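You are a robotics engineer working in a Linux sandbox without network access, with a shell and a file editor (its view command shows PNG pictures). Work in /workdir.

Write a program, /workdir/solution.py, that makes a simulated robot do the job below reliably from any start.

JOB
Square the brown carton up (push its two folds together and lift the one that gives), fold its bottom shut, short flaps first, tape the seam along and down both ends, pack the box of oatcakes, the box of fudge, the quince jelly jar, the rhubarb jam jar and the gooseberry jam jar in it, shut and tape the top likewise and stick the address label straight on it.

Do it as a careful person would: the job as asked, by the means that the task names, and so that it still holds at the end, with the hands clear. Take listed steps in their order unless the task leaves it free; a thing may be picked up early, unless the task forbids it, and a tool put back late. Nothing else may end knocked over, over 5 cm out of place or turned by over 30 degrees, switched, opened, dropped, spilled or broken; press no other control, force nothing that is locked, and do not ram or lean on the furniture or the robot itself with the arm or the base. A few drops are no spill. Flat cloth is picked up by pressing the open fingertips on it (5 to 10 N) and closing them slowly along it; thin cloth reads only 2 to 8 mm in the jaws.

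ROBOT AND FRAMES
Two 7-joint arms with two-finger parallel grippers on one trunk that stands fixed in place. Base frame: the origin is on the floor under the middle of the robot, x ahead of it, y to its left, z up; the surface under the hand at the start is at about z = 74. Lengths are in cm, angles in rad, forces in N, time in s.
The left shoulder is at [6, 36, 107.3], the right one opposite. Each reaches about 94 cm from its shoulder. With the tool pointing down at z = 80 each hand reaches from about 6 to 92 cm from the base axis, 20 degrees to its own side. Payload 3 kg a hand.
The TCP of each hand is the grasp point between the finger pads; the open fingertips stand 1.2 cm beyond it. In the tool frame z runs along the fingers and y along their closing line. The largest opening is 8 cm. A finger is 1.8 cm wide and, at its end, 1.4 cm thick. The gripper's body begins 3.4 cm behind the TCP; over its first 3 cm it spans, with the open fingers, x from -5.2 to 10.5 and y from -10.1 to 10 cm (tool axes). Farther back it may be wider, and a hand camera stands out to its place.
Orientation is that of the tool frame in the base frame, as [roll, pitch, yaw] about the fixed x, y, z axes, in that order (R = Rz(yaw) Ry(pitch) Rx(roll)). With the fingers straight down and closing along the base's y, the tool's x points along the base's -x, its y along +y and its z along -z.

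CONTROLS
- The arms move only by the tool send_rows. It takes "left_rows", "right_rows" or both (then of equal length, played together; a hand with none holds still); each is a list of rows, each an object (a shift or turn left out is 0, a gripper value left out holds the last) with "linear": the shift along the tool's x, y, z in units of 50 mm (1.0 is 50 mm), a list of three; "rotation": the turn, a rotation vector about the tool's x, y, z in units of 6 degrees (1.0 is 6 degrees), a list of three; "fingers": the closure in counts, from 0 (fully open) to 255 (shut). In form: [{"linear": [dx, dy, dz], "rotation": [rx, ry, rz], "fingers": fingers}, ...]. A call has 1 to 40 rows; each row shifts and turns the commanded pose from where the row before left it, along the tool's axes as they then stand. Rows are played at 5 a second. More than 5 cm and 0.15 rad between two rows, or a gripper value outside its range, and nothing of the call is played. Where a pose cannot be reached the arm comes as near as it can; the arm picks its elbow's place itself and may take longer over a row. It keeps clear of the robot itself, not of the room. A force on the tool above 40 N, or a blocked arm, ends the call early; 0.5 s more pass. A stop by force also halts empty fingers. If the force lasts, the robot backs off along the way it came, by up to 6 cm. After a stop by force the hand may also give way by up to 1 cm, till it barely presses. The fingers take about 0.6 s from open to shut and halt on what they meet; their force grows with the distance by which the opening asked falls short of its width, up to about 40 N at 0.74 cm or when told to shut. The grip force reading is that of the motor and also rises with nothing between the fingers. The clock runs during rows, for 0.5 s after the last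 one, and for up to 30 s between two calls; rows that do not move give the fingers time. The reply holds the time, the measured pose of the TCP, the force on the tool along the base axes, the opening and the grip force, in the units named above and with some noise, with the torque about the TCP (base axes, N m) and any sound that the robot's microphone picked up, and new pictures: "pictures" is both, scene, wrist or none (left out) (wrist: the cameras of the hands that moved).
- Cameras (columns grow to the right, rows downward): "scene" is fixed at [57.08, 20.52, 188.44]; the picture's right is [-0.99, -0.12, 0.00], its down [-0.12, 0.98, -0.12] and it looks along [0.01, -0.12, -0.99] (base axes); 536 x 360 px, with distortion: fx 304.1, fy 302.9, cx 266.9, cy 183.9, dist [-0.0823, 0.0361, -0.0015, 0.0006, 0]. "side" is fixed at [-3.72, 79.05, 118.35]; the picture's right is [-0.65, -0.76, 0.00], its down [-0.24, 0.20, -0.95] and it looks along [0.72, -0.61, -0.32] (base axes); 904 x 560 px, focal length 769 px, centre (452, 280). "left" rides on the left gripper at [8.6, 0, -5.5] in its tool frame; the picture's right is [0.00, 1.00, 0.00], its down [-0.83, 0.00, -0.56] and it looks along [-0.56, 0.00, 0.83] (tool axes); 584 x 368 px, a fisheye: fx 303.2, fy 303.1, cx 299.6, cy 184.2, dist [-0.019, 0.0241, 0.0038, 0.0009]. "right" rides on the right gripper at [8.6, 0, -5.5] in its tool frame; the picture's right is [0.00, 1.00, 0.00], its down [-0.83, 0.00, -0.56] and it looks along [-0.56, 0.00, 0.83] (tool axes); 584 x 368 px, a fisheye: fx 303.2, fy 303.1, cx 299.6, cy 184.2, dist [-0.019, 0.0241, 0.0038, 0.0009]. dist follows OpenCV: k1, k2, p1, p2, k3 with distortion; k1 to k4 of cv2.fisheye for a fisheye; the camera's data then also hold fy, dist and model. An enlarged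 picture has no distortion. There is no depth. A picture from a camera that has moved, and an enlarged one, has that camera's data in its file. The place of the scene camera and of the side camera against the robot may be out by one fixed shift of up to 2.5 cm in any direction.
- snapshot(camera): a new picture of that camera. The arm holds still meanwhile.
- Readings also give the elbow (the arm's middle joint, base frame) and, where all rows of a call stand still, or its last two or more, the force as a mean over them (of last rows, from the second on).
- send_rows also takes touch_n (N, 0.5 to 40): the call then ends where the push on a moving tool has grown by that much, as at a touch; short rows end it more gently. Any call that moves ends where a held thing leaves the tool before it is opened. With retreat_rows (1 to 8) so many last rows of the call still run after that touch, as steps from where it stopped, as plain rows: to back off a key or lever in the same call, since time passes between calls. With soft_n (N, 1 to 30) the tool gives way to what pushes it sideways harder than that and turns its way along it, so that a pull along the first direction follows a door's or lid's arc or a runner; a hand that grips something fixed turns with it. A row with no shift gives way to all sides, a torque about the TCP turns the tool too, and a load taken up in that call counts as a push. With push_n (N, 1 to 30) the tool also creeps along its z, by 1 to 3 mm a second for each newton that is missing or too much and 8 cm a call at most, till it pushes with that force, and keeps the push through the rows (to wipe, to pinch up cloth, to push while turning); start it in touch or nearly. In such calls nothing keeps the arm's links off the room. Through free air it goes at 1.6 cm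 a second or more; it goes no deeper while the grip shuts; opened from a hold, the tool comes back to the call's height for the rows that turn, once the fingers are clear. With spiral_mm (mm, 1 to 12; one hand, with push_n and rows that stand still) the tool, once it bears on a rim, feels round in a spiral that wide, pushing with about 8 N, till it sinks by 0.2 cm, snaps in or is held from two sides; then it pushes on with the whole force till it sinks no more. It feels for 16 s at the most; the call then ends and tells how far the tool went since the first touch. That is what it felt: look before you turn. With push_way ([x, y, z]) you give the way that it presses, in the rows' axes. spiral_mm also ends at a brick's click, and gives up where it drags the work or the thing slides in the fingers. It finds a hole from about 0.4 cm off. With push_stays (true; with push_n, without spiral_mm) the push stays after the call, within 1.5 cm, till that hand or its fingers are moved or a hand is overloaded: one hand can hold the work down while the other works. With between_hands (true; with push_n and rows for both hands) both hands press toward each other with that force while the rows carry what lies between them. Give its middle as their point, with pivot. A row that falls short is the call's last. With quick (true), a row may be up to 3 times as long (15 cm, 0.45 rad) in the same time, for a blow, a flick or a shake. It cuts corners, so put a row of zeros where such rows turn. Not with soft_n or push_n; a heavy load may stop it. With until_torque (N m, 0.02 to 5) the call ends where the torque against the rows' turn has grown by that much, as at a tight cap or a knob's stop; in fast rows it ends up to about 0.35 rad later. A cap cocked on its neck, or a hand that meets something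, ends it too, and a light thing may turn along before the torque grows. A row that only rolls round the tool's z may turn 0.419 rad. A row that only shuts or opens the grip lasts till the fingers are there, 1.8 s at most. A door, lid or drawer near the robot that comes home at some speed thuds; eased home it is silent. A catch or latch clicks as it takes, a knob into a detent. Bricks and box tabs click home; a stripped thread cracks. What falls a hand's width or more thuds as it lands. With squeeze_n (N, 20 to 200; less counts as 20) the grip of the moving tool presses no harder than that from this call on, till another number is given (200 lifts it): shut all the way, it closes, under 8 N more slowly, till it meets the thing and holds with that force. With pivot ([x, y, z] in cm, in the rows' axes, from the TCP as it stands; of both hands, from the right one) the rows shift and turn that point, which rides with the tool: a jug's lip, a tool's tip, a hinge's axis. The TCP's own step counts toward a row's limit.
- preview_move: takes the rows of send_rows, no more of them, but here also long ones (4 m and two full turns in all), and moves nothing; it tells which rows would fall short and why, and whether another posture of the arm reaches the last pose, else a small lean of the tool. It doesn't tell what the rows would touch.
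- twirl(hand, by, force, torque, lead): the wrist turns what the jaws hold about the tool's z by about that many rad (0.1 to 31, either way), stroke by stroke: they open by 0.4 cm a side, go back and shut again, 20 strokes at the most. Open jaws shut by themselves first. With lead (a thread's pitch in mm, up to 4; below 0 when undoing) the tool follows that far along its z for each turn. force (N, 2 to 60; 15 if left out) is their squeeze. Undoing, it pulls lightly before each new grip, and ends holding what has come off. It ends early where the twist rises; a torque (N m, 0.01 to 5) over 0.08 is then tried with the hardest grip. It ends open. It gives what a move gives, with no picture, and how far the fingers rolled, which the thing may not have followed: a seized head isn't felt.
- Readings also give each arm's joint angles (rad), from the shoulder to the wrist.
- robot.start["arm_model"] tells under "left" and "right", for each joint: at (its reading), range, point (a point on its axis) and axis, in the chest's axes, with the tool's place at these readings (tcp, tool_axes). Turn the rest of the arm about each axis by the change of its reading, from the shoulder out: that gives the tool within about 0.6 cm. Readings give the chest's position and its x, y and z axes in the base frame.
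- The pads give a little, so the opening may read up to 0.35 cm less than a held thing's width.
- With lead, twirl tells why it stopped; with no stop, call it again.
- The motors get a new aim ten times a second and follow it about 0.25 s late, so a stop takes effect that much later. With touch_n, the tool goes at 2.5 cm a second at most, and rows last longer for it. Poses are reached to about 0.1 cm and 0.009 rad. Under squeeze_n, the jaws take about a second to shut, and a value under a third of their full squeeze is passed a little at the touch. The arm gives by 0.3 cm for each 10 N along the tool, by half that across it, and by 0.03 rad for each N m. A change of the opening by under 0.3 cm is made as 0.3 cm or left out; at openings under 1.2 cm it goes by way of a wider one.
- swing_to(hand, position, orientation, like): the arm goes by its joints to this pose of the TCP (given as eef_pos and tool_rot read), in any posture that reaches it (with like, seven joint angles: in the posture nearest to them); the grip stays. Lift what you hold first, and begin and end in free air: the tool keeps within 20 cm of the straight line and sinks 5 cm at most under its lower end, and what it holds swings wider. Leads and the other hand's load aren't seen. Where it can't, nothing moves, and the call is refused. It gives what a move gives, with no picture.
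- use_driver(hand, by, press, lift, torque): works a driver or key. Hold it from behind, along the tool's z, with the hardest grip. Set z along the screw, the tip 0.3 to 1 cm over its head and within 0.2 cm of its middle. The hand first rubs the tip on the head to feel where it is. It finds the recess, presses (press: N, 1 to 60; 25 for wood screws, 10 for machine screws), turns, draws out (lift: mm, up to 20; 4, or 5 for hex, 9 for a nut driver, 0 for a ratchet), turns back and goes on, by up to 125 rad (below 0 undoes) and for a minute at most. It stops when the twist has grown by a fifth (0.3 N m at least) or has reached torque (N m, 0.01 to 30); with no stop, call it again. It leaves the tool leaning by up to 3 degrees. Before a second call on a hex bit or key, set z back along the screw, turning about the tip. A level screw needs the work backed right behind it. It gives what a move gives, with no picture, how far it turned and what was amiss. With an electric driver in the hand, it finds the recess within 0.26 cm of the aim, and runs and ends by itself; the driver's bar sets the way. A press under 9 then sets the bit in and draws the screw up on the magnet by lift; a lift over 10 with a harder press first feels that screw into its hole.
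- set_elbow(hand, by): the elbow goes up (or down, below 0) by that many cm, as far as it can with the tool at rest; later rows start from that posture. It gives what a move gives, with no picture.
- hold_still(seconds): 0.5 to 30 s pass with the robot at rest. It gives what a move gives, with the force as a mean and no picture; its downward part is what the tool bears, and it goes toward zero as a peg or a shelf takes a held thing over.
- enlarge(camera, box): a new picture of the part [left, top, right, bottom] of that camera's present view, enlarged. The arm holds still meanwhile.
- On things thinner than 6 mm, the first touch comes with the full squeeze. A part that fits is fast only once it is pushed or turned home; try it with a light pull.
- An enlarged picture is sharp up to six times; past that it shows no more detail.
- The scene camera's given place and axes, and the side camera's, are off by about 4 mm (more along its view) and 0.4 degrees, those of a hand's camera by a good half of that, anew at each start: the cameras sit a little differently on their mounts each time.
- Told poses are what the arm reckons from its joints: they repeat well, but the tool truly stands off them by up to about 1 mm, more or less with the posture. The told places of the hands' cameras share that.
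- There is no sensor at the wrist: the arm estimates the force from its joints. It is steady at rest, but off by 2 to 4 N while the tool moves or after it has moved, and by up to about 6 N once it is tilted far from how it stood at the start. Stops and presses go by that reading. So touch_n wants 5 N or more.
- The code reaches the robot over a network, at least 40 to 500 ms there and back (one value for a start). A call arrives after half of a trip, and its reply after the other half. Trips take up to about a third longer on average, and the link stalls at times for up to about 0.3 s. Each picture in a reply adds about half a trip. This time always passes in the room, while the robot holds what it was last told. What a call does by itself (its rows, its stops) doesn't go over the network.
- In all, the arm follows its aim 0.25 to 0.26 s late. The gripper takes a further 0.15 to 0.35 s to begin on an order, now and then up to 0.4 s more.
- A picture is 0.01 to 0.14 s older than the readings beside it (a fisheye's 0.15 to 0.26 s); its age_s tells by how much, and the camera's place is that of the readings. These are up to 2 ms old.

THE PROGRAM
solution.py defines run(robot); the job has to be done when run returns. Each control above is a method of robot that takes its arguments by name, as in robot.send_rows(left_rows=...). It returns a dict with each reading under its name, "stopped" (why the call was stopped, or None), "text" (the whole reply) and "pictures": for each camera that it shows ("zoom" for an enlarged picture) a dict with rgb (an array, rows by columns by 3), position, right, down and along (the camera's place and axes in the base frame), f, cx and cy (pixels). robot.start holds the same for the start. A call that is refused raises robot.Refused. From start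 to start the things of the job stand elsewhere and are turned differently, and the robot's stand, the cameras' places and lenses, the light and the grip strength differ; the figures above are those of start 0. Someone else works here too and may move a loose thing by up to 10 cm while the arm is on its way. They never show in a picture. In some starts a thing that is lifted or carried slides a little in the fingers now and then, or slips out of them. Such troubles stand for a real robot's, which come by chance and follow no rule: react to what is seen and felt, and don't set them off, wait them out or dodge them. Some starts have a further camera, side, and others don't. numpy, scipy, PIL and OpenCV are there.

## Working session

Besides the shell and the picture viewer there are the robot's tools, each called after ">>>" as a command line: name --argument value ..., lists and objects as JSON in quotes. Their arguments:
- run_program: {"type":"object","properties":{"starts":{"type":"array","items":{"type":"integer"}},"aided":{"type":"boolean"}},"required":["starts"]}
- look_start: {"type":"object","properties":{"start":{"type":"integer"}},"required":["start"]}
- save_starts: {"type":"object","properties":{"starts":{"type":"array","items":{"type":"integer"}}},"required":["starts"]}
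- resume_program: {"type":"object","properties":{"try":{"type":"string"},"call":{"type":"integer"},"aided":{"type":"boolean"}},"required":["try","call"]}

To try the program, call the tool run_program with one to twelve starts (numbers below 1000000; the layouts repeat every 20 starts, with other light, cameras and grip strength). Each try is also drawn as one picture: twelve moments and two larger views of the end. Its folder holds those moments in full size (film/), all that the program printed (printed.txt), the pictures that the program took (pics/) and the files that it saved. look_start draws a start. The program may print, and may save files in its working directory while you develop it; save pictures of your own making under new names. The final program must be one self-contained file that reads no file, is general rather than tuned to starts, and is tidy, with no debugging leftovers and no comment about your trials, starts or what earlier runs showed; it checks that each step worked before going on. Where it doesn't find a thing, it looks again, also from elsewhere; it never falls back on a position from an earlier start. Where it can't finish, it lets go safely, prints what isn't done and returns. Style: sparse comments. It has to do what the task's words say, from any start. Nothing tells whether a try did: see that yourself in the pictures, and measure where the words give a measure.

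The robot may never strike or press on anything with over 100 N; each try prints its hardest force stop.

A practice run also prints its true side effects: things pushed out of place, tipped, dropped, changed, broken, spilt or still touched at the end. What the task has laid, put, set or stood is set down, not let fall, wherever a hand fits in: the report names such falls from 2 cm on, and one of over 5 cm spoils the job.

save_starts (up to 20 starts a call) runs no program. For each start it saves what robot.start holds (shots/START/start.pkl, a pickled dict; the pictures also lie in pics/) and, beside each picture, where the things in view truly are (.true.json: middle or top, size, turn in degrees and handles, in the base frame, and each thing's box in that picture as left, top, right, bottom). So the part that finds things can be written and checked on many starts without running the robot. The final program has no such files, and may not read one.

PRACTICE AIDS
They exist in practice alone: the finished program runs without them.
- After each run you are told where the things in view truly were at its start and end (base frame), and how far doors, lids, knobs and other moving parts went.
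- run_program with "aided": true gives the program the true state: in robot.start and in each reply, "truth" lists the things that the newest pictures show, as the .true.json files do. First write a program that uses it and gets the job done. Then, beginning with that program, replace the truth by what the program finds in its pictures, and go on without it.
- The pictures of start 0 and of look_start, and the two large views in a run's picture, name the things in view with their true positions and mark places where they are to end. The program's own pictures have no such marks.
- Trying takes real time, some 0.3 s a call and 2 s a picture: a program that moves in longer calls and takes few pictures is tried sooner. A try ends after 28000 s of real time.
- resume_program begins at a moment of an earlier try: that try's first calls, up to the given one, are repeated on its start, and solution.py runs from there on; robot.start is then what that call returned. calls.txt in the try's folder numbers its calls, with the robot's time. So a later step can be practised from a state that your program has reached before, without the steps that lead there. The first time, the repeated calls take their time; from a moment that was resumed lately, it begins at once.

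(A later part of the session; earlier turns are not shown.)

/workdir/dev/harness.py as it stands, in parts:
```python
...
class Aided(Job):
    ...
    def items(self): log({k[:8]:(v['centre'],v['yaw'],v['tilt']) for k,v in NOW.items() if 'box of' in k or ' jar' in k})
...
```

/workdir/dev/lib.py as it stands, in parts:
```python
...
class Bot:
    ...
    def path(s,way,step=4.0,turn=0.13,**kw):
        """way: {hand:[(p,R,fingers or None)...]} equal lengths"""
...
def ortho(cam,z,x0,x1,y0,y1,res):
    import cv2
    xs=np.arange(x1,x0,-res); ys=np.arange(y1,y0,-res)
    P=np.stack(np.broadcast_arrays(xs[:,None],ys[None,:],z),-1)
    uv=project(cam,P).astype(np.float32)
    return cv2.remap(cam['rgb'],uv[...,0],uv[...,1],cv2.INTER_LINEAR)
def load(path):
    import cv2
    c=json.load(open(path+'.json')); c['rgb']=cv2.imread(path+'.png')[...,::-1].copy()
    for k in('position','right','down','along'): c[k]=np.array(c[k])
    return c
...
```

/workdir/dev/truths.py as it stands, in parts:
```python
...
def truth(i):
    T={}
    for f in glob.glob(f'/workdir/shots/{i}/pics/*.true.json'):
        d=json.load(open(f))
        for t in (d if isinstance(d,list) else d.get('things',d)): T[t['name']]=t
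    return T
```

```bash
cd /workdir; cat dev/harness.py; echo -------; cat dev/build.py; echo ------; cat dev/log.sh; echo -----; cat dev/kin.py; echo ----; cat dev/truths.py; echo ----; cat dev/mont.py
```

```text
import re,sys,os,pickle,traceback,time
np.set_printoptions(precision=2,suppress=True,linewidth=170)
LOG=open('log.txt','w',buffering=1)
def log(*a): print(*a,file=LOG)
START=int(os.getcwd().split('start')[-1].split('_')[0]) if 'start' in os.getcwd() else 0
MODELS=pickle.load(open('/workdir/shots/%d/start.pkl'%(START%20),'rb'))['arm_model']
TRUTH={}; NOW={}; VERBOSE=[True]
def _truth(r):
    if r.get('truth'):
        NOW.clear(); NOW.update({t['name']:t for t in r['truth']}); TRUTH.update(NOW)
def words(r): return [l[:150] for l in r.get('text','').split('\n') if l and not l.startswith(('left_','right_','chest','time_s','truth','stops so','right joints','left joints'))]
def tstr():
    c=NOW.get('brown carton',{})
    return '%s %s/%s '%(c.get('centre'),c.get('yaw'),c.get('tilt'))+' '.join('%s=%.0f'%(''.join(w[0] for w in n.split()[2:4]).replace('bw','Bw'),t['now']) for n,t in sorted(NOW.items()) if 'now' in t)
_note=Arms.note; LAST={}; NCALL=[0]
def note(self,r):
    old=self.state; _note(self,r); _truth(r); NCALL[0]+=1
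    f=[x for x in traceback.extract_stack()[:-1] if x.name not in ('move','go','grip','swing','note','<lambda>')][-1]
    s='%s:%d t=%.0f'%(f.name,f.lineno,r['time_s'])
    for h in SIDE:
        if np.abs(vec(*r[h+'_eef_pos'])-old[h+"_eef_pos"]).max()>.15 or abs(r[h+'_width']-old[h+'_width'])>.1:
            q=vec(*r[h+'_joint angles']); ch=self.chains[h]; m=np.minimum(q-ch.low,ch.high-q)
            s+=' %s%s F%s w%.1f'%(h[0].upper(),np.round(r[h+'_eef_pos'],1),np.round(r[h+'_ft_force']).astype(int),r[h+'_width'])+(' j%d:%.2f'%(m.argmin()+1,m.min()) if m.min()<.12 else '')+(' q3=%.1f'%q[2] if abs(q[2])>1 else '')
    t=re.sub(r" (bb|fb|lb|rb)=90| Bw=93| [lr]w=87| ..=-?[01]\b","",tstr()) if NOW else ""
    if t!=LAST.get('t'): s+=' | '+t; LAST['t']=t
    s=re.sub(r" (bb|fb|lb|rb)=90| Bw=93| [lr]w=87","",s)
    if VERBOSE[0] or words(r): log(s,*words(r))
    return r
Arms.note=note
def zoom(robot,c,p,size):
    import json
    cam=json.load(open('/workdir/shots/%d/pics/000_%s.json'%(START%20,c))); H,W=cv2.imread('/workdir/shots/%d/pics/000_%s.png'%(START%20,c)).shape[:2]
    d=vec(*p)-cam['position']; z=d@cam['along']; u=cam['cx']+cam['f']*(d@cam['right'])/z; v=cam['cy']+cam['f']*(d@cam['down'])/z; r=cam['f']*size/z/2
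    _truth(robot.enlarge(camera=c,box=[int(b) for b in (max(0,u-r*W/H),max(0,v-r),min(W,u+r*W/H),min(H,v+r))]))
def run(robot):
    _truth(robot.start)
    try: trial(robot)
    except Exception as e: log('FAILED',traceback.format_exc()[-700:])
class Aided(Job):
    def see_gun(self):
        t=TRUTH.get('red tape gun') or dict(centre=[57.4,-34.2,0],yaw=0); return vec(*t['centre'][:2],74),t['yaw']
    def see_item(self,name):
        t=TRUTH[name]; log(name,t['centre'],t['size'],t['yaw'])
        return vec(*t['centre']),(None if 'jar' in name else t['yaw']+(90 if t['size'][0]<t['size'][1] else 0))
    def truth_carton(self,snap=True):
        if snap: _truth(self.arms.robot.snapshot(camera='scene'))
        t=TRUTH['brown carton']; self.heading=wrap(t['yaw'],180); p=vec(*t['centre'][:2],0)
        front=rot(Z,t['yaw'])@X
        c=[p+self.left*7.17*s for s in (1,-1)]; self.centre=min(c,key=lambda q:np.linalg.norm(q-self.centre))
        log('carton',self.centre,self.heading,NOW.get('brown carton inside',{}).get('top'))
    def items(self): log({k[:8]:(v['centre'],v['yaw'],v['tilt']) for k,v in NOW.items() if 'box of' in k or ' jar' in k})
def cam_pose(target,dist,along,up):
    a=unit(along); Rt=frame(a,up)@frame(vec(-0.56,0,0.83),X).T
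    return target-a*dist-Rt@vec(8.6,0,-5.5),Rt,None
-------
import sys,os
# usage: build.py [tail]   -> solution.py
parts=[open('/workdir/src/%s.py'%n).read().rstrip()+'\n' for n in ('core','sight','job') if os.path.exists('/workdir/src/%s.py'%n)]
s='\n\n'.join(parts)
if len(sys.argv)>1: s+='\n\n'+open('/workdir/dev/harness.py').read()+'\n'+open(sys.argv[1]).read()
open('/workdir/solution.py','w').write(s)
compile(s,'solution.py','exec')
------
#!/bin/bash
d=$(ls -d /workdir/runs/* | sort -t/ -k4 -n | tail -1); cat $d/log.txt | cut -c1-${1:-220}
-----
import sys,pickle
exec(open('/workdir/src/core.py').read())
np.set_printoptions(precision=2,suppress=True,linewidth=170)
D=pickle.load(open('/workdir/shots/0/start.pkl','rb'))
CH={h:Chain(D['arm_model'][h],vec(*D['chest position'])) for h in SIDE}
def plain(ch,p,R,q):
    for i in range(25):
        pp,r,pts,js=ch.forward(q); e=np.r_[(p-pp)/30,rotvec(R@r.T)]
        J=np.r_[np.cross(js,pp-pts).T/30,js.T]; q=np.clip(q+J.T@np.linalg.solve(J@J.T+1e-3*np.eye(6),e),ch.low,ch.high)
    return q,np.abs(e).max()
def track(h,poses,tag=''):
    ch=CH[h]; q=ch.posture(*poses[0][:2]); worst=(9,0,q); p0,r0=poses[0][:2]
    for w in poses[1:]:
        p,R=w[:2]
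        for t in (.25,.5,.75,1):
            q,e=plain(ch,p0+(p-p0)*t,r0@Rotation.from_rotvec(rotvec(r0.T@R)*t).as_matrix(),q)
            m=np.minimum(q-ch.low,ch.high-q)
            if m.min()-10*e<worst[0]-10*worst[1]: worst=(m.min(),e,q,m.argmin()+1)
        p0,r0=p,R
    print(tag,'margin %.2f j%d err %.3f'%(worst[0],worst[3],worst[1]),'last',q)
----
import json,glob,pickle,numpy as np
def truth(i):
    T={}
    for f in glob.glob(f'/workdir/shots/{i}/pics/*.true.json'):
        d=json.load(open(f))
        for t in (d if isinstance(d,list) else d.get('things',d)): T[t['name']]=t
    return T
----
import sys,cv2,numpy as np,glob,os
# usage: mont.py run cols height pattern...
run=sorted(glob.glob('/workdir/runs/%s*'%sys.argv[1]))[-1] if sys.argv[1]!='L' else sorted(glob.glob('/workdir/runs/*'),key=lambda p:int(os.path.basename(p).split('_')[0]))[-1]
cols=int(sys.argv[2]); H=int(sys.argv[3]); fs=[]
for p in sys.argv[4:]: fs+=sorted(glob.glob(run+'/'+(p if '/' in p else 'pics/'+p)+'*.png'))
fs=[f for f in fs if not os.path.basename(f).startswith('000_') or 'film' in f or any(a.startswith('000') for a in sys.argv[4:])]
ims=[]
for f in fs:
    i=cv2.imread(f); i=cv2.resize(i,(int(i.shape[1]*H/i.shape[0]),H),interpolation=cv2.INTER_AREA)
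    cv2.putText(i,os.path.basename(f)[:-4],(4,14),0,0.5,(0,255,255),1); ims.append(i)
rows=[np.hstack(ims[k:k+cols]) for k in range(0,len(ims),cols)]
W=max(r.shape[1] for r in rows)
cv2.imwrite('/tmp/m.png',np.vstack([np.pad(r,((0,0),(0,W-r.shape[1]),(0,0))) for r in rows])); print(run,len(fs))
```

```bash
cd /workdir; cat dev/lib.py | head -220; echo; echo ------009; sed -n '/^def run/,$p' runs/009_start10/solution.py; echo -----015; sed -n '/^def run/,$p' runs/015_start10/solution.py
```

```text
import numpy as np, math, json
from scipy.spatial.transform import Rotation as Rot
np.set_printoptions(precision=2, suppress=True, linewidth=160)
V=lambda *a: np.array(a,float)
X,Y,Z=np.eye(3)
def unit(v):
    v=np.asarray(v,float); return v/np.linalg.norm(v)
def rot(axis,deg): return Rot.from_rotvec(unit(axis)*math.radians(deg)).as_matrix()
def frame(z,x):
    z=unit(z); x=np.asarray(x,float); x=unit(x-z*(x@z)); return np.column_stack([x,np.cross(z,x),z])
DOWN=frame(-Z,-X)
def rv(R): return Rot.from_matrix(R).as_rotvec()
class Bot:
    def __init__(s,robot):
        s.r=robot; s.last=robot.start; s.truth={}; s.pics={}; s.note(robot.start); s.sync()
    def sync(s,*hs):
        if not hasattr(s,'cmd'): s.cmd={}
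        for h in hs or ('left','right'): s.cmd[h]=s.pose(h)
    def note(s,r):
        if 'left_eef_pos' in r: s.last=r
        for t in r.get('truth',[]) or []: s.truth[t['name']]=t
        s.pics.update(r.get('pictures') or {})
        return r
    def pose(s,h):
        return V(*s.last[h+'_eef_pos']), Rot.from_euler('xyz',s.last[h+'_tool_rot']).as_matrix()
    def force(s,h): return V(*s.last[h+'_ft_force'])
    def show(s,tag=''):
        r=s.last
        print(tag,'t=%.1f'%r['time_s'],'stopped:',r.get('stopped'), r.get('sound',''))
        for h in ('left','right'):
            print('   ',h,r[h+'_eef_pos'],r[h+'_tool_rot'],'F',r[h+'_ft_force'],'T',r[h+'_ft_torque'],'w',r[h+'_width'],r[h+'_grasp_force'],'q',np.array(r[h+'_joint angles']))
    def path(s,way,step=4.0,turn=0.13,**kw):
        """way: {hand:[(p,R,fingers or None)...]} equal lengths"""
        cur={h:s.cmd[h] for h in way}; trail={h:[] for h in way}; rows={h:[] for h in way}
        n=len(next(iter(way.values())))
        for i in range(n):
            k=1
            for h in way:
                p,R=cur[h]; w=way[h][i]
                k=max(k,math.ceil(np.linalg.norm(w[0]-p)/step-1e-6),math.ceil(np.linalg.norm(rv(R.T@w[1]))/turn-1e-6))
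            for h in way:
                p,R=cur[h]; w=way[h][i]; d=(w[0]-p)/k; a=rv(R.T@w[1])/k
                for j in range(k):
                    row={'linear':list(R.T@d/5),'rotation':list(a/math.radians(6))}
                    if len(w)>2 and w[2] is not None: row['fingers']=int(w[2])
                    rows[h].append(row); R=R@Rot.from_rotvec(a).as_matrix(); trail[h].append((p+d*(j+1),R))
                cur[h]=(V(*w[0]),w[1])
        m=len(next(iter(rows.values())))
        pics=kw.pop('pictures',None)
        for i in range(0,m,40):
            k2=dict(kw)
            if pics and i+40>=m: k2['pictures']=pics
            r=s.note(s.r.send_rows(**{h+'_rows':rows[h][i:i+40] for h in rows},**k2))
            if r['stopped'] or 'push_n' in kw or 'soft_n' in kw:
                s.sync(*(way if r['stopped'] is None or 'measured one' not in r['stopped'] else ()))
                if r['stopped']: break
            else:
                for h in way: s.cmd[h]=trail[h][min(i+40,m)-1]
        return r
    def go(s,h,p,R=None,f=None,**kw):
        return s.path({h:[(V(*p),s.cmd[h][1] if R is None else R,f)]},**kw)
    def grip(s,h,f,n=1,**kw):
        return s.note(s.r.send_rows(**{h+'_rows':[{'fingers':int(f)}]*n},**kw))
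    def snap(s,c): return s.note(s.r.snapshot(camera=c))
    def zoom(s,c,box): return s.note(s.r.enlarge(camera=c,box=[int(b) for b in box]))
    def zoom_at(s,c,p,size):
        import os
        cam=load('/workdir/shots/%d/pics/000_%s'%(int(os.getcwd().split('start')[-1].split('_')[0])%20,c)) if c in('side','scene') else s.pics[c]
        d=V(*p)-cam['position']; z=d@cam['along']; u=cam['cx']+cam['f']*(d@cam['right'])/z; v=cam['cy']+cam['f']*(d@cam['down'])/z
        r=cam['f']*size/z/2; H,W=cam['rgb'].shape[:2]
        return s.zoom(c,[max(0,u-r*W/H),max(0,v-r),min(W,u+r*W/H),min(H,v+r)])
def cam_pose(target,dist,along,up):
    """tool pose whose camera looks at target along a direction; up = tool x hint"""
    a=unit(along); Rc=frame(a,up)
    Rt=Rc@frame(V(-0.56,0,0.83),X).T
    return V(*target)-a*dist-Rt@V(8.6,0,-5.5),Rt
def project(cam,P):
    d=np.asarray(P,float)-np.asarray(cam['position']); z=d@np.asarray(cam['along']); z=np.where(np.abs(z)<1e-6,1e-6,z)
    x=d@np.asarray(cam['right'])/z; y=d@np.asarray(cam['down'])/z
    m=cam.get('model')
    if m=='fisheye':
        k=cam['dist']; r=np.hypot(x,y)+1e-9; t=np.arctan(r); t2=t*t
        s=t*(1+t2*(k[0]+t2*(k[1]+t2*(k[2]+t2*k[3]))))/r; x,y=x*s,y*s
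    elif m=='radial':
        k1,k2,p1,p2,k3=cam['dist']; r2=x*x+y*y; s=1+r2*(k1+r2*(k2+r2*k3))
        x,y=x*s+2*p1*x*y+p2*(r2+2*x*x),y*s+p1*(r2+2*y*y)+2*p2*x*y
    uv=np.stack([cam['cx']+cam['f']*x,cam['cy']+cam.get('fy',cam['f'])*y],-1)
    return np.where((z>0)[...,None],uv,-1e4)
def ray(cam,uv):
    import cv2
    uv=np.asarray(uv,float).reshape(-1,1,2); K=np.array([[cam['f'],0,cam['cx']],[0,cam.get('fy',cam['f']),cam['cy']],[0,0,1]])
    m=cam.get('model')
    if m=='fisheye': n=cv2.fisheye.undistortPoints(uv,K,np.asarray(cam['dist'],float))
    else: n=cv2.undistortPoints(uv,K,np.asarray(cam['dist'],float) if m else None)
    n=n.reshape(-1,2)
    return n[:,:1]*np.asarray(cam['right'])+n[:,1:]*np.asarray(cam['down'])+np.asarray(cam['along'])
def hit(cam,uv,z):
    d=ray(cam,uv); p=np.asarray(cam['position']); return p+d*((z-p[2])/d[:,2:])
def ortho(cam,z,x0,x1,y0,y1,res):
    import cv2
    xs=np.arange(x1,x0,-res); ys=np.arange(y1,y0,-res)
    P=np.stack(np.broadcast_arrays(xs[:,None],ys[None,:],z),-1)
    uv=project(cam,P).astype(np.float32)
    return cv2.remap(cam['rgb'],uv[...,0],uv[...,1],cv2.INTER_LINEAR)
def load(path):
    import cv2
    c=json.load(open(path+'.json')); c['rgb']=cv2.imread(path+'.png')[...,::-1].copy()
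    for k in('position','right','down','along'): c[k]=np.array(c[k])
    return c
def angles(b):
    return {n.replace('brown carton ','').replace(' flap','').replace('bottom','b').replace('top','t'):t['now'] for n,t in sorted(b.truth.items()) if 'now' in t}
def brief(b,tag=''):
    r=b.last
    print(tag,'t=%.1f'%r['time_s'],(r.get('stopped') or '')[:75],{k:v for k,v in r.items() if 'sound' in k or 'heard' in k} or '',' L',r['left_eef_pos'],r['left_ft_force'],'R',r['right_eef_pos'],r['right_ft_force'])
def tr(b,tag=''):
    c=b.truth.get('brown carton',{})
    print('  ',tag,c.get('centre'),c.get('yaw'),c.get('tilt'),angles(b))
def quiet():
    import sys,builtins
    f=open('log.txt','w',buffering=1); sys.stdout=f
class Arm:
    def __init__(s,m,chest):
        s.q0=V(*m['at']); s.lo,s.hi=np.array(m['range']).T
        s.pt=np.array(m['point'])+chest; s.ax=np.array([unit(a) for a in m['axis']])
        s.tcp=V(*m['tcp'])+chest; u,_,v=np.linalg.svd(np.array(m['tool_axes']).T); s.R0=u@v
        s.K=[np.array([[0,-a[2],a[1]],[a[2],0,-a[0]],[-a[1],a[0],0]]) for a in s.ax]; s.K2=[k@k for k in s.K]
    def fk(s,q):
        R=np.eye(3); t=np.zeros(3); P=np.empty((7,3)); A=np.empty((7,3))
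        for i,d in enumerate(q-s.q0):
            P[i]=R@s.pt[i]+t; A[i]=R@s.ax[i]
            R=R@(np.eye(3)+math.sin(d)*s.K[i]+(1-math.cos(d))*s.K2[i]); t=P[i]-R@s.pt[i]
        return R@s.tcp+t,R@s.R0,P,A
    def ik(s,p,R,q,n=60,pull=0.0):
        q=np.array(q,float); mid=(s.lo+s.hi)/2; half=(s.hi-s.lo)/2
        for it in range(n):
            pp,RR,P,A=s.fk(q); e=np.r_[(p-pp)/30,rv(R@RR.T)]
            if np.abs(e).max()<1e-3 and (pull==0 or it>n-15): break
            J=np.r_[np.cross(A,pp-P).T/30,A.T]; Ji=J.T@np.linalg.inv(J@J.T+1e-3*np.eye(6))
            dq=Ji@e
            if pull and it<n-15: dq+=(np.eye(7)-Ji@J)@(-pull*((q-mid)/half)**5)
            q=np.clip(q+dq*min(1,0.4/(np.abs(dq).max()+1e-9)),s.lo,s.hi)
        return q,np.abs(e).max()
    def margin(s,q): return min((q-s.lo).min(),(s.hi-q).min())
def words(r):
    return [l[:160] for l in r.get('text','').split('\n') if l and not l.startswith(('left_','right_','chest','time_s','truth'))]
def brief(b,tag='',hs='LR'):
    r=b.last; s='%s t=%.1f %s'%(tag,r['time_s'],words(r) or '')
    for h in ('left','right'):
        if h[0].upper() in hs:
            p,R=b.pose(h); e=np.linalg.norm(p-b.cmd[h][0])
            s+=' %s%s F%s w%.2f'%(h[0].upper(),np.round(p,1),np.round(b.force(h),1),r[h+'_width'])+(' OFF %.1f'%e if e>.8 else '')
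    print(s)
def qs(b,h): print('   q',h,V(*b.last[h+'_joint angles']),'elbow',b.last[h+'_elbow'])
def tr(b,tag=''):
    now={t['name']:t for t in b.last.get('truth',[])}
    c=now.get('brown carton',{})
    print('  ',tag,c.get('centre'),c.get('yaw'),c.get('tilt'),' '.join('%s=%.0f'%(''.join(w[0] for w in n.split()[2:4]).replace('bw','Bw'),t['now']) for n,t in sorted(now.items()) if 'now' in t))
def words(r):
    return [l[:200] for l in r.get('text','').split('\n') if l and not l.startswith(('left_','right_','chest','time_s','truth','stops so','right joints','left joints'))]
def posture(a,p,R,seeds,w3=0.15):
    """joint angles for a pose, far from the joint ends and with the elbow up"""
    mid=(a.lo+a.hi)/2; half=(a.hi-a.lo)/2; best=None
    for q in seeds:
        q=np.array(q,float)
        for it in range(70):
            pp,RR,P,A=a.fk(q); e=np.r_[(p-pp)/30,rv(R@RR.T)]
            J=np.r_[np.cross(A,pp-P).T/30,A.T]; Ji=J.T@np.linalg.inv(J@J.T+1e-3*np.eye(6))
            g=((q-mid)/half)**5; g[2]+=w3*q[2]
            dq=Ji@e-(np.eye(7)-Ji@J)@g*(0.5 if it<55 else 0)
            q=np.clip(q+dq*min(1,0.4/(np.abs(dq).max()+1e-9)),a.lo,a.hi)
        c=100*np.abs(e).max()+(((q-mid)/half)**6).sum()/6+w3*q[2]**2/2
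        if best is None or c<best[0]: best=(c,q,np.abs(e).max())
    return best[1],best[2]
def nominal(a,p,R):
    d=p-R[:,2]*21-a.pt[0]; s=np.sign(a.ax[0][2]); az=math.atan2(d[1],d[0])*s
    return [V(az,0.2,0,2.2,k,1.0,j) for k,j in ((0,0),(1.5,-1),(-1.5,-1),(1.5,1),(-1.5,1))]
def swing(b,h,p,R,near=False):
    if not hasattr(b,'arm'):
        import pickle
        d=pickle.load(open('/workdir/shots/0/start.pkl','rb'))
        b.arm={k:Arm(d['arm_model'][k],V(*d['chest position'])) for k in('left','right')}
    a=b.arm[h]; q0=V(*b.last[h+'_joint angles']); p=V(*p)
    q,e=posture(a,p,R,[q0] if near else [q0]+nominal(a,p,R))
    r=b.note(b.r.swing_to(hand=h,position=list(p),orientation=list(Rot.from_matrix(R).as_euler('xyz')),like=list(q)))
    print('   swing',h,'e%.3f'%e,q,'got',V(*r[h+'_joint angles']),'t=%.1f'%r['time_s'],words(r) or '')
    b.cmd[h]=(p,R) if not r['stopped'] else b.pose(h)
    return r
swing1=swing
def swing(b,h,p,R,near=False,depth=0):
    try: return swing1(b,h,p,R,near)
    except b.r.Refused as e:
        if depth>1: raise
        print('   refused',h,e)
        p0,R0=b.pose(h); Rm=R0@Rot.from_rotvec(rv(R0.T@R)/2).as_matrix()
        swing(b,h,(p0+V(*p))/2,Rm,True,depth+1); return swing(b,h,p,R,near,depth+1)

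------009
def run(robot):
    quiet()
    b=Bot(robot)
    c=b.truth['brown carton']; C=V(*c['centre']); C[2]=74
    ex=rot(Z,c['yaw'])@X; ey=np.cross(Z,ex)
    P=lambda s,t,z: C+ex*s+ey*t+Z*z
    RL=lambda t: rot(ey,-t)@frame(-Z,-ex)
    RR=lambda t: rot(ey,t)@frame(-Z,-ex)
    L=lambda s,z,t:(P(s,0,z)-RL(t)@V(-0.9,0,1.2),RL(t),100)
    R=lambda s,z,t:(P(s,0,z)-RR(t)@V(0.9,0,1.2),RR(t),100)
    st=lambda:print('     ',b.truth['brown carton']['centre'],b.truth['brown carton']['tilt'],b.truth['brown carton left wall']['now'])
    b.path({'right':[(P(26,0,25),frame(-Z,-ey),100)]})
    b.path({'left':[L(-15,12,7),L(-15,1,7),L(-15,.25,7)],'right':[R(9,12,0),R(9,2,0),R(9,.6,0)]},step=3); brief(b,'pressed')
    for k in (1,2,3):
        b.go('right',*R(9-k*1.1,0.6,0),step=0.3); brief(b,'drag')
    b.go('right',*R(9-3,0.6,0),step=0.3); b.path({'right':[R(6,3,0),R(25-3,3,7)]})
    c=b.truth['brown carton']; C=V(*c['centre']); C[2]=74; st()
    b.path({'left':[L(-11,.25,7),L(-9.3,.25,7)],'right':[R(25,.87,7),R(23.3,.87,7)]},step=0.4)
    def arc(th,pre,dz=0): t=math.radians(th); return R(10+(14-pre)*math.cos(t),0.38+(14-pre)*math.sin(t)+dz,7)
    ths=[8,15,22,29,36,43,50,57,64,71]
    b.path({'left':[L(-10+np.interp(th,[8,30,70],[.7,.5,.2]),np.interp(th,[15,60],[.25,.85]),np.interp(th,[15,60],[7,28])) for th in ths],'right':[arc(th,np.interp(th,[8,30],[.7,.5])) for th in ths]},step=0.6); brief(b); st()
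    b.go('right',*arc(78,0.7),step=0.6); brief(b); st()
    b.go('right',*arc(85,0.9),step=0.6); brief(b); st()
    b.path({'left':[L(-11,1,28),L(-12,12,25),L(-25,20,15)]},step=2); brief(b); st()
    for th in (94,102,110,120,130,140):
        b.go('right',*arc(th,np.interp(th,[90,120],[.8,0.1]),np.interp(th,[90,120],[0,.2])),step=0.6); brief(b,th); st()
    b.zoom_at('side',P(3,0,6),35)
    for th in (125,110,100):
        b.go('right',*arc(th,0.1,.2),step=0.8); brief(b,th); st()
    b.go('right',*arc(95,-3),step=0.8); st()
    b.note(robot.hold_still(seconds=5)); tr(b)
    b.zoom_at('side',P(3,0,6),35)
-----015
def run(robot):
    quiet()
    b=Bot(robot)
    C=V(50.7,1.5,74); ex=rot(Z,-94)@X; ey=np.cross(Z,ex)
    P=lambda s,t,z: C+ex*s+ey*t+Z*z
    p,R=b.pose('right'); qs(b,'right')
    Rp=frame(ey,ex)
    b.path({'right':[(p+Z*5,R,120),(V(42,-18,108),DOWN,120)]}); qs(b,'right')
    swing(b,'right',P(8,-18,30),Rp); tr(b)
    b.path({'right':[(P(1.5,-17,22),Rp,120),(P(1.5,-16,14.5),Rp,120),(P(1.5,-9.3,14.5),Rp,120)]}); brief(b); qs(b,'right')
    b.grip('right',255,3); brief(b); tr(b)
    if b.last['right_width']<0.1: return
    M=P(0.8,0,7.35); off=Rp.T@(b.cmd['right'][0]-M)
    def H(m,Rt): return V(*m)+Rt@off,Rt
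    W=V(50,2,0)
    b.path({'right':[H(M+Z*8,Rp)]}); brief(b); tr(b); b.zoom_at('side',M+Z*8,45)
    for a in (45,90):
        swing(b,'right',*H(M+Z*11,rot(ex,-a)@Rp),near=True); tr(b)
    b.zoom_at('side',M+Z*8,45)
    b.path({'right':[H(W+Z*89,DOWN)]}); brief(b); tr(b); qs(b,'right')
    b.path({'right':[H(W+Z*86.5,DOWN)]},step=1); brief(b); tr(b)
    b.path({'right':[H(W+Z*85.8,DOWN)]},step=.5); brief(b); tr(b)
    b.grip('right',100,3); tr(b)
    b.go('right',b.cmd['right'][0]+Z*8); tr(b); b.zoom_at('side',W+Z*86,45)
    for n,t in b.truth.items():
        if n=='brown carton' or 'wall' in n: print({k:v for k,v in t.items() if k!='box'})
```

```bash
cd /workdir
sed -i '/self.probe()/d' src/job.py; cat runs/009_start10/log.txt | cut -c1-200; echo; cat runs/015_start10/log.txt | cut -c1-260 | head -50; python3 - <<'E'
import sys; sys.path.insert(0,'dev')
from truths import truth
import numpy as np
T=truth(10)
for n,t in T.items(): print({k:v for k,v in t.items() if k!='box'})
E
```

```text
pressed t=6.5 stopped in row 18 (right hand): the force on the tool passed its limit at 4   L [51.71, 14.74, 75.6] [-0.2, 0.5, -0.5] R [49.88, -11.1, 76.48] [-0.7, -1.9, -0.7]
drag t=8.1    L [51.63, 14.75, 75.64] [-0.9, 0.1, -0.2] R [50.07, -10.25, 76.45] [-2.7, -7.7, 18.5]
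drag t=9.4    L [51.63, 14.74, 75.63] [-1.0, 0.0, -0.3] R [50.14, -9.22, 76.45] [-1.2, -8.0, 16.8]
drag t=10.8    L [51.63, 14.74, 75.64] [-0.8, -0.1, -0.3] R [50.21, -8.09, 76.46] [-2.5, -8.8, 17.1]
      [50.8, 1.5, 74.2] 0 2.0
 t=22.6    L [51.58, 12.93, 75.52] [0.9, 6.0, -1.3] R [49.81, -13.97, 88.66] [-0.5, -7.2, 9.1]
      [50.8, 1.6, 74.5] 2 73.0
 t=23.8    L [51.57, 12.94, 75.52] [0.2, 6.4, -0.4] R [50.08, -12.38, 89.09] [-1.4, -9.0, 15.3]
      [50.8, 1.6, 74.6] 2 80.0
 t=24.9    L [51.75, 13.29, 75.59] [-0.6, 15.2, -0.6] R [50.23, -10.93, 89.36] [-0.4, -12.3, 19.2]
      [50.9, 1.5, 74.6] 2 86.5
 t=28.5    L [52.58, 27.7, 94.95] [0.8, 0.2, 0.8] R [50.22, -10.6, 89.39] [-1.1, -4.3, 17.4]
      [50.8, 1.6, 74.2] 0 85.2
94 t=29.8    L [52.58, 27.66, 94.94] [0.5, 0.0, 1.1] R [50.34, -8.5, 89.45] [-1.2, -3.9, 12.3]
      [50.8, 1.6, 74.2] 0 93.7
102 t=31.3    L [52.59, 27.66, 94.94] [0.4, 0.0, 1.0] R [50.43, -6.6, 89.23] [0.3, -1.4, 9.2]
      [50.8, 1.6, 74.2] 0 101.6
110 t=32.7    L [52.6, 27.66, 94.94] [0.5, 0.0, 1.1] R [50.54, -4.78, 88.81] [2.2, -1.7, 3.5]
      [50.8, 1.6, 74.2] 0 109.5
120 t=34.0    L [52.59, 27.66, 94.94] [0.5, 0.0, 1.1] R [50.64, -2.55, 87.83] [-0.3, -1.8, 4.0]
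      [50.8, 1.6, 74.2] 0 119.4
130 t=35.6    L [52.6, 27.66, 94.94] [0.3, 0.1, 1.0] R [50.73, -0.5, 86.48] [0.7, -0.3, 2.7]
      [50.8, 1.6, 74.2] 0 129.6
140 t=37.1    L [52.57, 27.66, 94.96] [0.6, 0.0, 1.4] R [51.06, 1.09, 85.58] [-2.7, -9.4, 19.4]
      [51.0, 2.2, 74.2] 0 135.0
125 t=38.8    L [52.61, 27.68, 94.93] [0.7, 0.1, 1.7] R [50.64, -1.57, 87.07] [-0.9, -1.7, -1.3]
      [50.7, 1.3, 74.2] 0 125.7
110 t=40.4    L [52.61, 27.68, 94.93] [0.6, 0.1, 1.7] R [50.39, -4.77, 88.75] [-0.8, 1.0, -0.9]
      [50.7, 1.4, 74.2] 0 110.4
100 t=41.7    L [52.61, 27.68, 94.94] [0.4, -0.2, 1.7] R [50.26, -7.08, 89.4] [-1.9, -1.4, -0.8]
      [50.7, 1.4, 74.2] 0 100.3
      [50.7, 1.5, 74.2] 0 83.4
    [50.7, 1.5, 74.2] -94.0 0 {'back b': 0.0, 'back t': 0.0, 'back wall': 96.7, 'front b': 0.0, 'front t': 0.1, 'left b': 0.0, 'left t': 0.0, 'left wall': 83.3, 'right b': -0.0, 'right wall': 83.3}

   q right [ 0.94  0.13 -0.38  2.35  0.26  0.61  1.99] elbow [15.52, -28.38, 137.6]
   q right [ 1.   -0.51 -0.49  2.5  -0.27  1.11  0.69] elbow [4.29, -45.79, 138.42]
   swing right e0.000 [ 1.25 -0.23  0.13  2.81 -1.66  1.48  1.03] got [ 1.23 -0.22  0.15  2.81 -1.66  1.48  1.03] t=49.3 
    [50.7, 1.5, 74.2] -94.0 0 bb=0 bt=0 Bw=97 lb=0 lt=0 lw=83 rb=-0 rw=83
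 t=51.3  L[52.6 27.7 94.9] F[-0.6  1.4 -0.1] w4.90 R[41.3  0.7 88.5] F[ 0.8 -1.3 -0.2] w4.20
   q right [ 1.12  0.45  0.07  2.44 -1.89  1.52  1.32] elbow [14.8, -16.59, 132.09]
 t=53.0  L[52.6 27.7 94.9] F[-0.4  1.5 -0.2] w4.90 R[41.3  0.6 88.5] F[ 0.6 -1.4 -0.5] w0.32
    [50.7, 1.5, 74.2] -94.0 0 bb=-0 bt=0 Bw=97 fb=0 lb=0 lw=83 rb=-0 rt=-0 rw=83
 t=54.0  L[52.6 27.7 94.9] F[-0.6  1.9 -0.2] w4.90 R[41.3  0.7 96.5] F[ 2.5 -0.3 -3.2] w0.32
    [50.3, 1.6, 82.0] -94.0 2 bb=2 bt=0 Bw=97 fb=0 lb=0 lw=83 rb=-0 rw=83
   swing right e0.000 [ 0.78 -0.05 -0.    2.35 -1.18  0.61  0.21] got [ 0.84 -0.05 -0.07  2.35 -1.2   0.61  0.22] t=56.4 
    [45.7, 2.1, 87.3] -94.0 45 bb=0 bt=0 Bw=97 fb=0 lb=0 lw=83 rb=-0 rw=83
   swing right e0.000 [ 0.62  0.29 -0.02  1.83  0.01  1.02 -0.9 ] got [ 0.62  0.28 -0.02  1.84  0.    1.01 -0.9 ] t=58.8 
    [43.9, 2.2, 91.6] -94.0 87 bb=-2 bt=0 Bw=98 fb=0 lb=0 lw=82 rb=-0 rw=82
 t=62.0  L[52.6 27.7 94.9] F[0.  1.2 0.8] w4.90 R[49.3 -5.2 98.3] F[ 1.2 -0.6 -1.5] w0.32
    [51.1, 8.9, 88.4] -180.0 88 bb=-2 bt=0 Bw=98 fb=0 lb=0 lw=82 rb=-0 rw=82
   q right [ 0.72  0.06 -0.1   2.24  0.01  0.85  0.61] elbow [14.19, -30.0, 138.29]
 t=63.2  L[52.6 27.7 94.9] F[0.1 1.4 0.7] w4.90 R[49.3 -5.2 95.8] F[0.4 0.  0. ] w0.32
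    [51.1, 8.9, 85.9] -180.0 88 bb=-2 bt=0 Bw=98 fb=0 lb=0 lw=82 rb=-0 rw=82
 t=64.1  L[52.6 27.7 94.9] F[0.2 1.4 0.7] w4.90 R[49.3 -5.2 95.3] F[-2.8  0.3  3.7] w0.32
    [51.1, 9.1, 85.9] -180.0 90 bb=-0 bt=0 Bw=98 fb=0 lb=0 lw=82 rb=-0 rw=82
    [51.1, 9.1, 85.9] -180.0 90 bb=-0 bt=0 Bw=99 fb=0 lb=0 lw=81 rb=-0 rw=81
    [51.1, 9.1, 85.9] -180.0 90 bb=-0 Bw=99 fb=0 lb=0 lw=81 rb=-0 rw=81
{'name': 'brown carton', 'centre': [51.1, 9.1, 85.9], 'size': [20.0, 9.6, 0.4], 'yaw': -180.0, 'tilt': 90, 'foot_top_z': [81.1, 90.7]}
{'name': 'brown carton back wall', 'centre': [49.1, -5.1, 85.9], 'moves': 'turns', 'axis': [0.0, 0.0, 1.0], 'pivot': [39.1, -5.0, 85.9], 'now': 98.6, 'shut_open': [90.0, 0.0]}
{'name': 'brown carton right wall', 'centre': [39.9, 2.0, 85.9], 'moves': 'turns', 'axis': [0.0, 0.0, 1.0], 'pivot': [41.1, 8.9, 85.9], 'now': 81.4, 'shut_open': [90.0, 0.0]}
{'name': 'brown carton left wall', 'centre': [60.3, 2.0, 85.9], 'moves': 'turns', 'axis': [0.0, 0.0, 1.0], 'pivot': [59.1, -4.9, 85.9], 'now': 81.4, 'shut_open': [90.0, 0.0]}
{'name': 'brown carton', 'centre': [50.5, -1.3, 74.2], 'size': [20.0, 9.6, 0.4], 'yaw': -94.0, 'tilt': 0, 'foot_top_z': [74.0, 74.3]}
{'name': 'box of oatcakes', 'centre': [65.4, 41.2, 77.4], 'size': [10.0, 4.0, 6.0], 'yaw': -73.0, 'tilt': 0, 'foot_top_z': [74.4, 80.4]}
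{'name': 'brown carton inside', 'top': [46.3, -1.0, 81.3], 'size': [18.8, 12.8], 'yaw': -94.0}
{'name': 'box of fudge', 'centre': [59.1, 31.9, 77.1], 'size': [4.0, 7.5, 5.5], 'yaw': -73.0, 'tilt': 0, 'foot_top_z': [74.4, 79.9]}
{'name': 'quince jelly jar', 'centre': [46.0, 37.8, 77.5], 'size': [4.8, 4.8, 6.2], 'yaw': -73.0, 'tilt': 0, 'foot_top_z': [74.4, 80.6]}
{'name': 'rhubarb jam jar', 'centre': [49.7, 29.5, 77.5], 'size': [4.8, 4.8, 6.2], 'yaw': -73.0, 'tilt': 0, 'foot_top_z': [74.4, 80.6]}
{'name': 'gooseberry jam jar', 'centre': [54.6, 40.5, 77.5], 'size': [4.8, 4.8, 6.2], 'yaw': -73.0, 'tilt': 0, 'foot_top_z': [74.4, 80.6]}
{'name': 'address label', 'centre': [55.2, -48.4, 81.5], 'size': [7.6, 11.4, 0.0], 'yaw': -92.0, 'tilt': 0, 'foot_top_z': [81.4, 81.6]}
{'name': 'preserves tray', 'centre': [56.4, 36.4, 74.5], 'size': [19.0, 28.0, 1.1], 'yaw': -73.0, 'tilt': 0, 'foot_top_z': [74.0, 75.1]}
{'name': 'brown carton left bottom flap', 'centre': [42.7, 2.3, 74.8], 'handles': [[39.8, 0.3, 74.9]], 'moves': 'turns', 'axis': [-0.07, -1.0, 0.03], 'pivot': [46.3, 2.0, 74.8], 'now': 0.0, 'shut_open': [90.0, 0.0]}
{'name': 'brown carton front bottom flap', 'centre': [42.1, -0.7, 74.2], 'handles': [[39.6, 2.7, 74.2]], 'moves': 'turns', 'axis': [0.07, 1.0, 0.0], 'pivot': [45.7, -0.9, 74.2], 'now': 0.0, 'shut_open': [90.0, 0.0]}
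{'name': 'brown carton back bottom flap', 'centre': [41.1, -14.6, 75.1], 'handles': [[38.1, -17.7, 75.1]], 'moves': 'turns', 'axis': [-0.07, -1.0, 0.0], 'pivot': [44.6, -14.9, 75.1], 'now': 0.0, 'shut_open': [90.0, 0.0]}
{'name': 'brown carton left wall', 'centre': [50.7, 1.7, 74.8], 'moves': 'turns', 'axis': [-1.0, 0.07, 0.0], 'pivot': [50.2, -5.3, 74.9], 'now': 2.0, 'shut_open': [90.0, 0.0]}
{'name': 'brown carton back wall', 'centre': [49.5, -15.2, 75.1], 'moves': 'turns', 'axis': [-1.0, 0.07, 0.0], 'pivot': [48.7, -25.2, 74.9], 'now': 178.0, 'shut_open': [90.0, 0.0]}
{'name': 'brown carton right bottom flap', 'centre': [41.3, -17.7, 74.4], 'handles': [[38.7, -15.2, 74.3]], 'moves': 'turns', 'axis': [0.07, 1.0, -0.03], 'pivot': [44.8, -17.9, 74.4], 'now': -0.0, 'shut_open': [90.0, 0.0]}
{'name': 'brown carton left top flap', 'centre': [58.6, 1.1, 74.8], 'handles': [[61.4, 1.0, 74.8]], 'moves': 'turns', 'axis': [0.07, 1.0, -0.03], 'pivot': [55.1, 1.4, 74.8], 'now': 0.0, 'shut_open': [90.0, 0.0]}
```

```bash
cd /workdir; python3 - <<'E'
import sys; sys.path.insert(0,'dev')
from lib import *
import cv2
ims=[]
for i in range(20):
    c=load(f'shots/{i}/pics/000_scene')
    o=ortho(c,76,15,95,-70,70,0.3)
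    o=cv2.cvtColor(o,cv2.COLOR_RGB2BGR); cv2.putText(o,str(i),(4,18),0,0.6,(0,255,255),2)
    ims.append(o)
m=np.vstack([np.hstack(ims[k:k+4]) for k in range(0,20,4)])
cv2.imwrite('/tmp/m.png',m); print(m.shape)
E
```

```text
(1335, 1868, 3)
```

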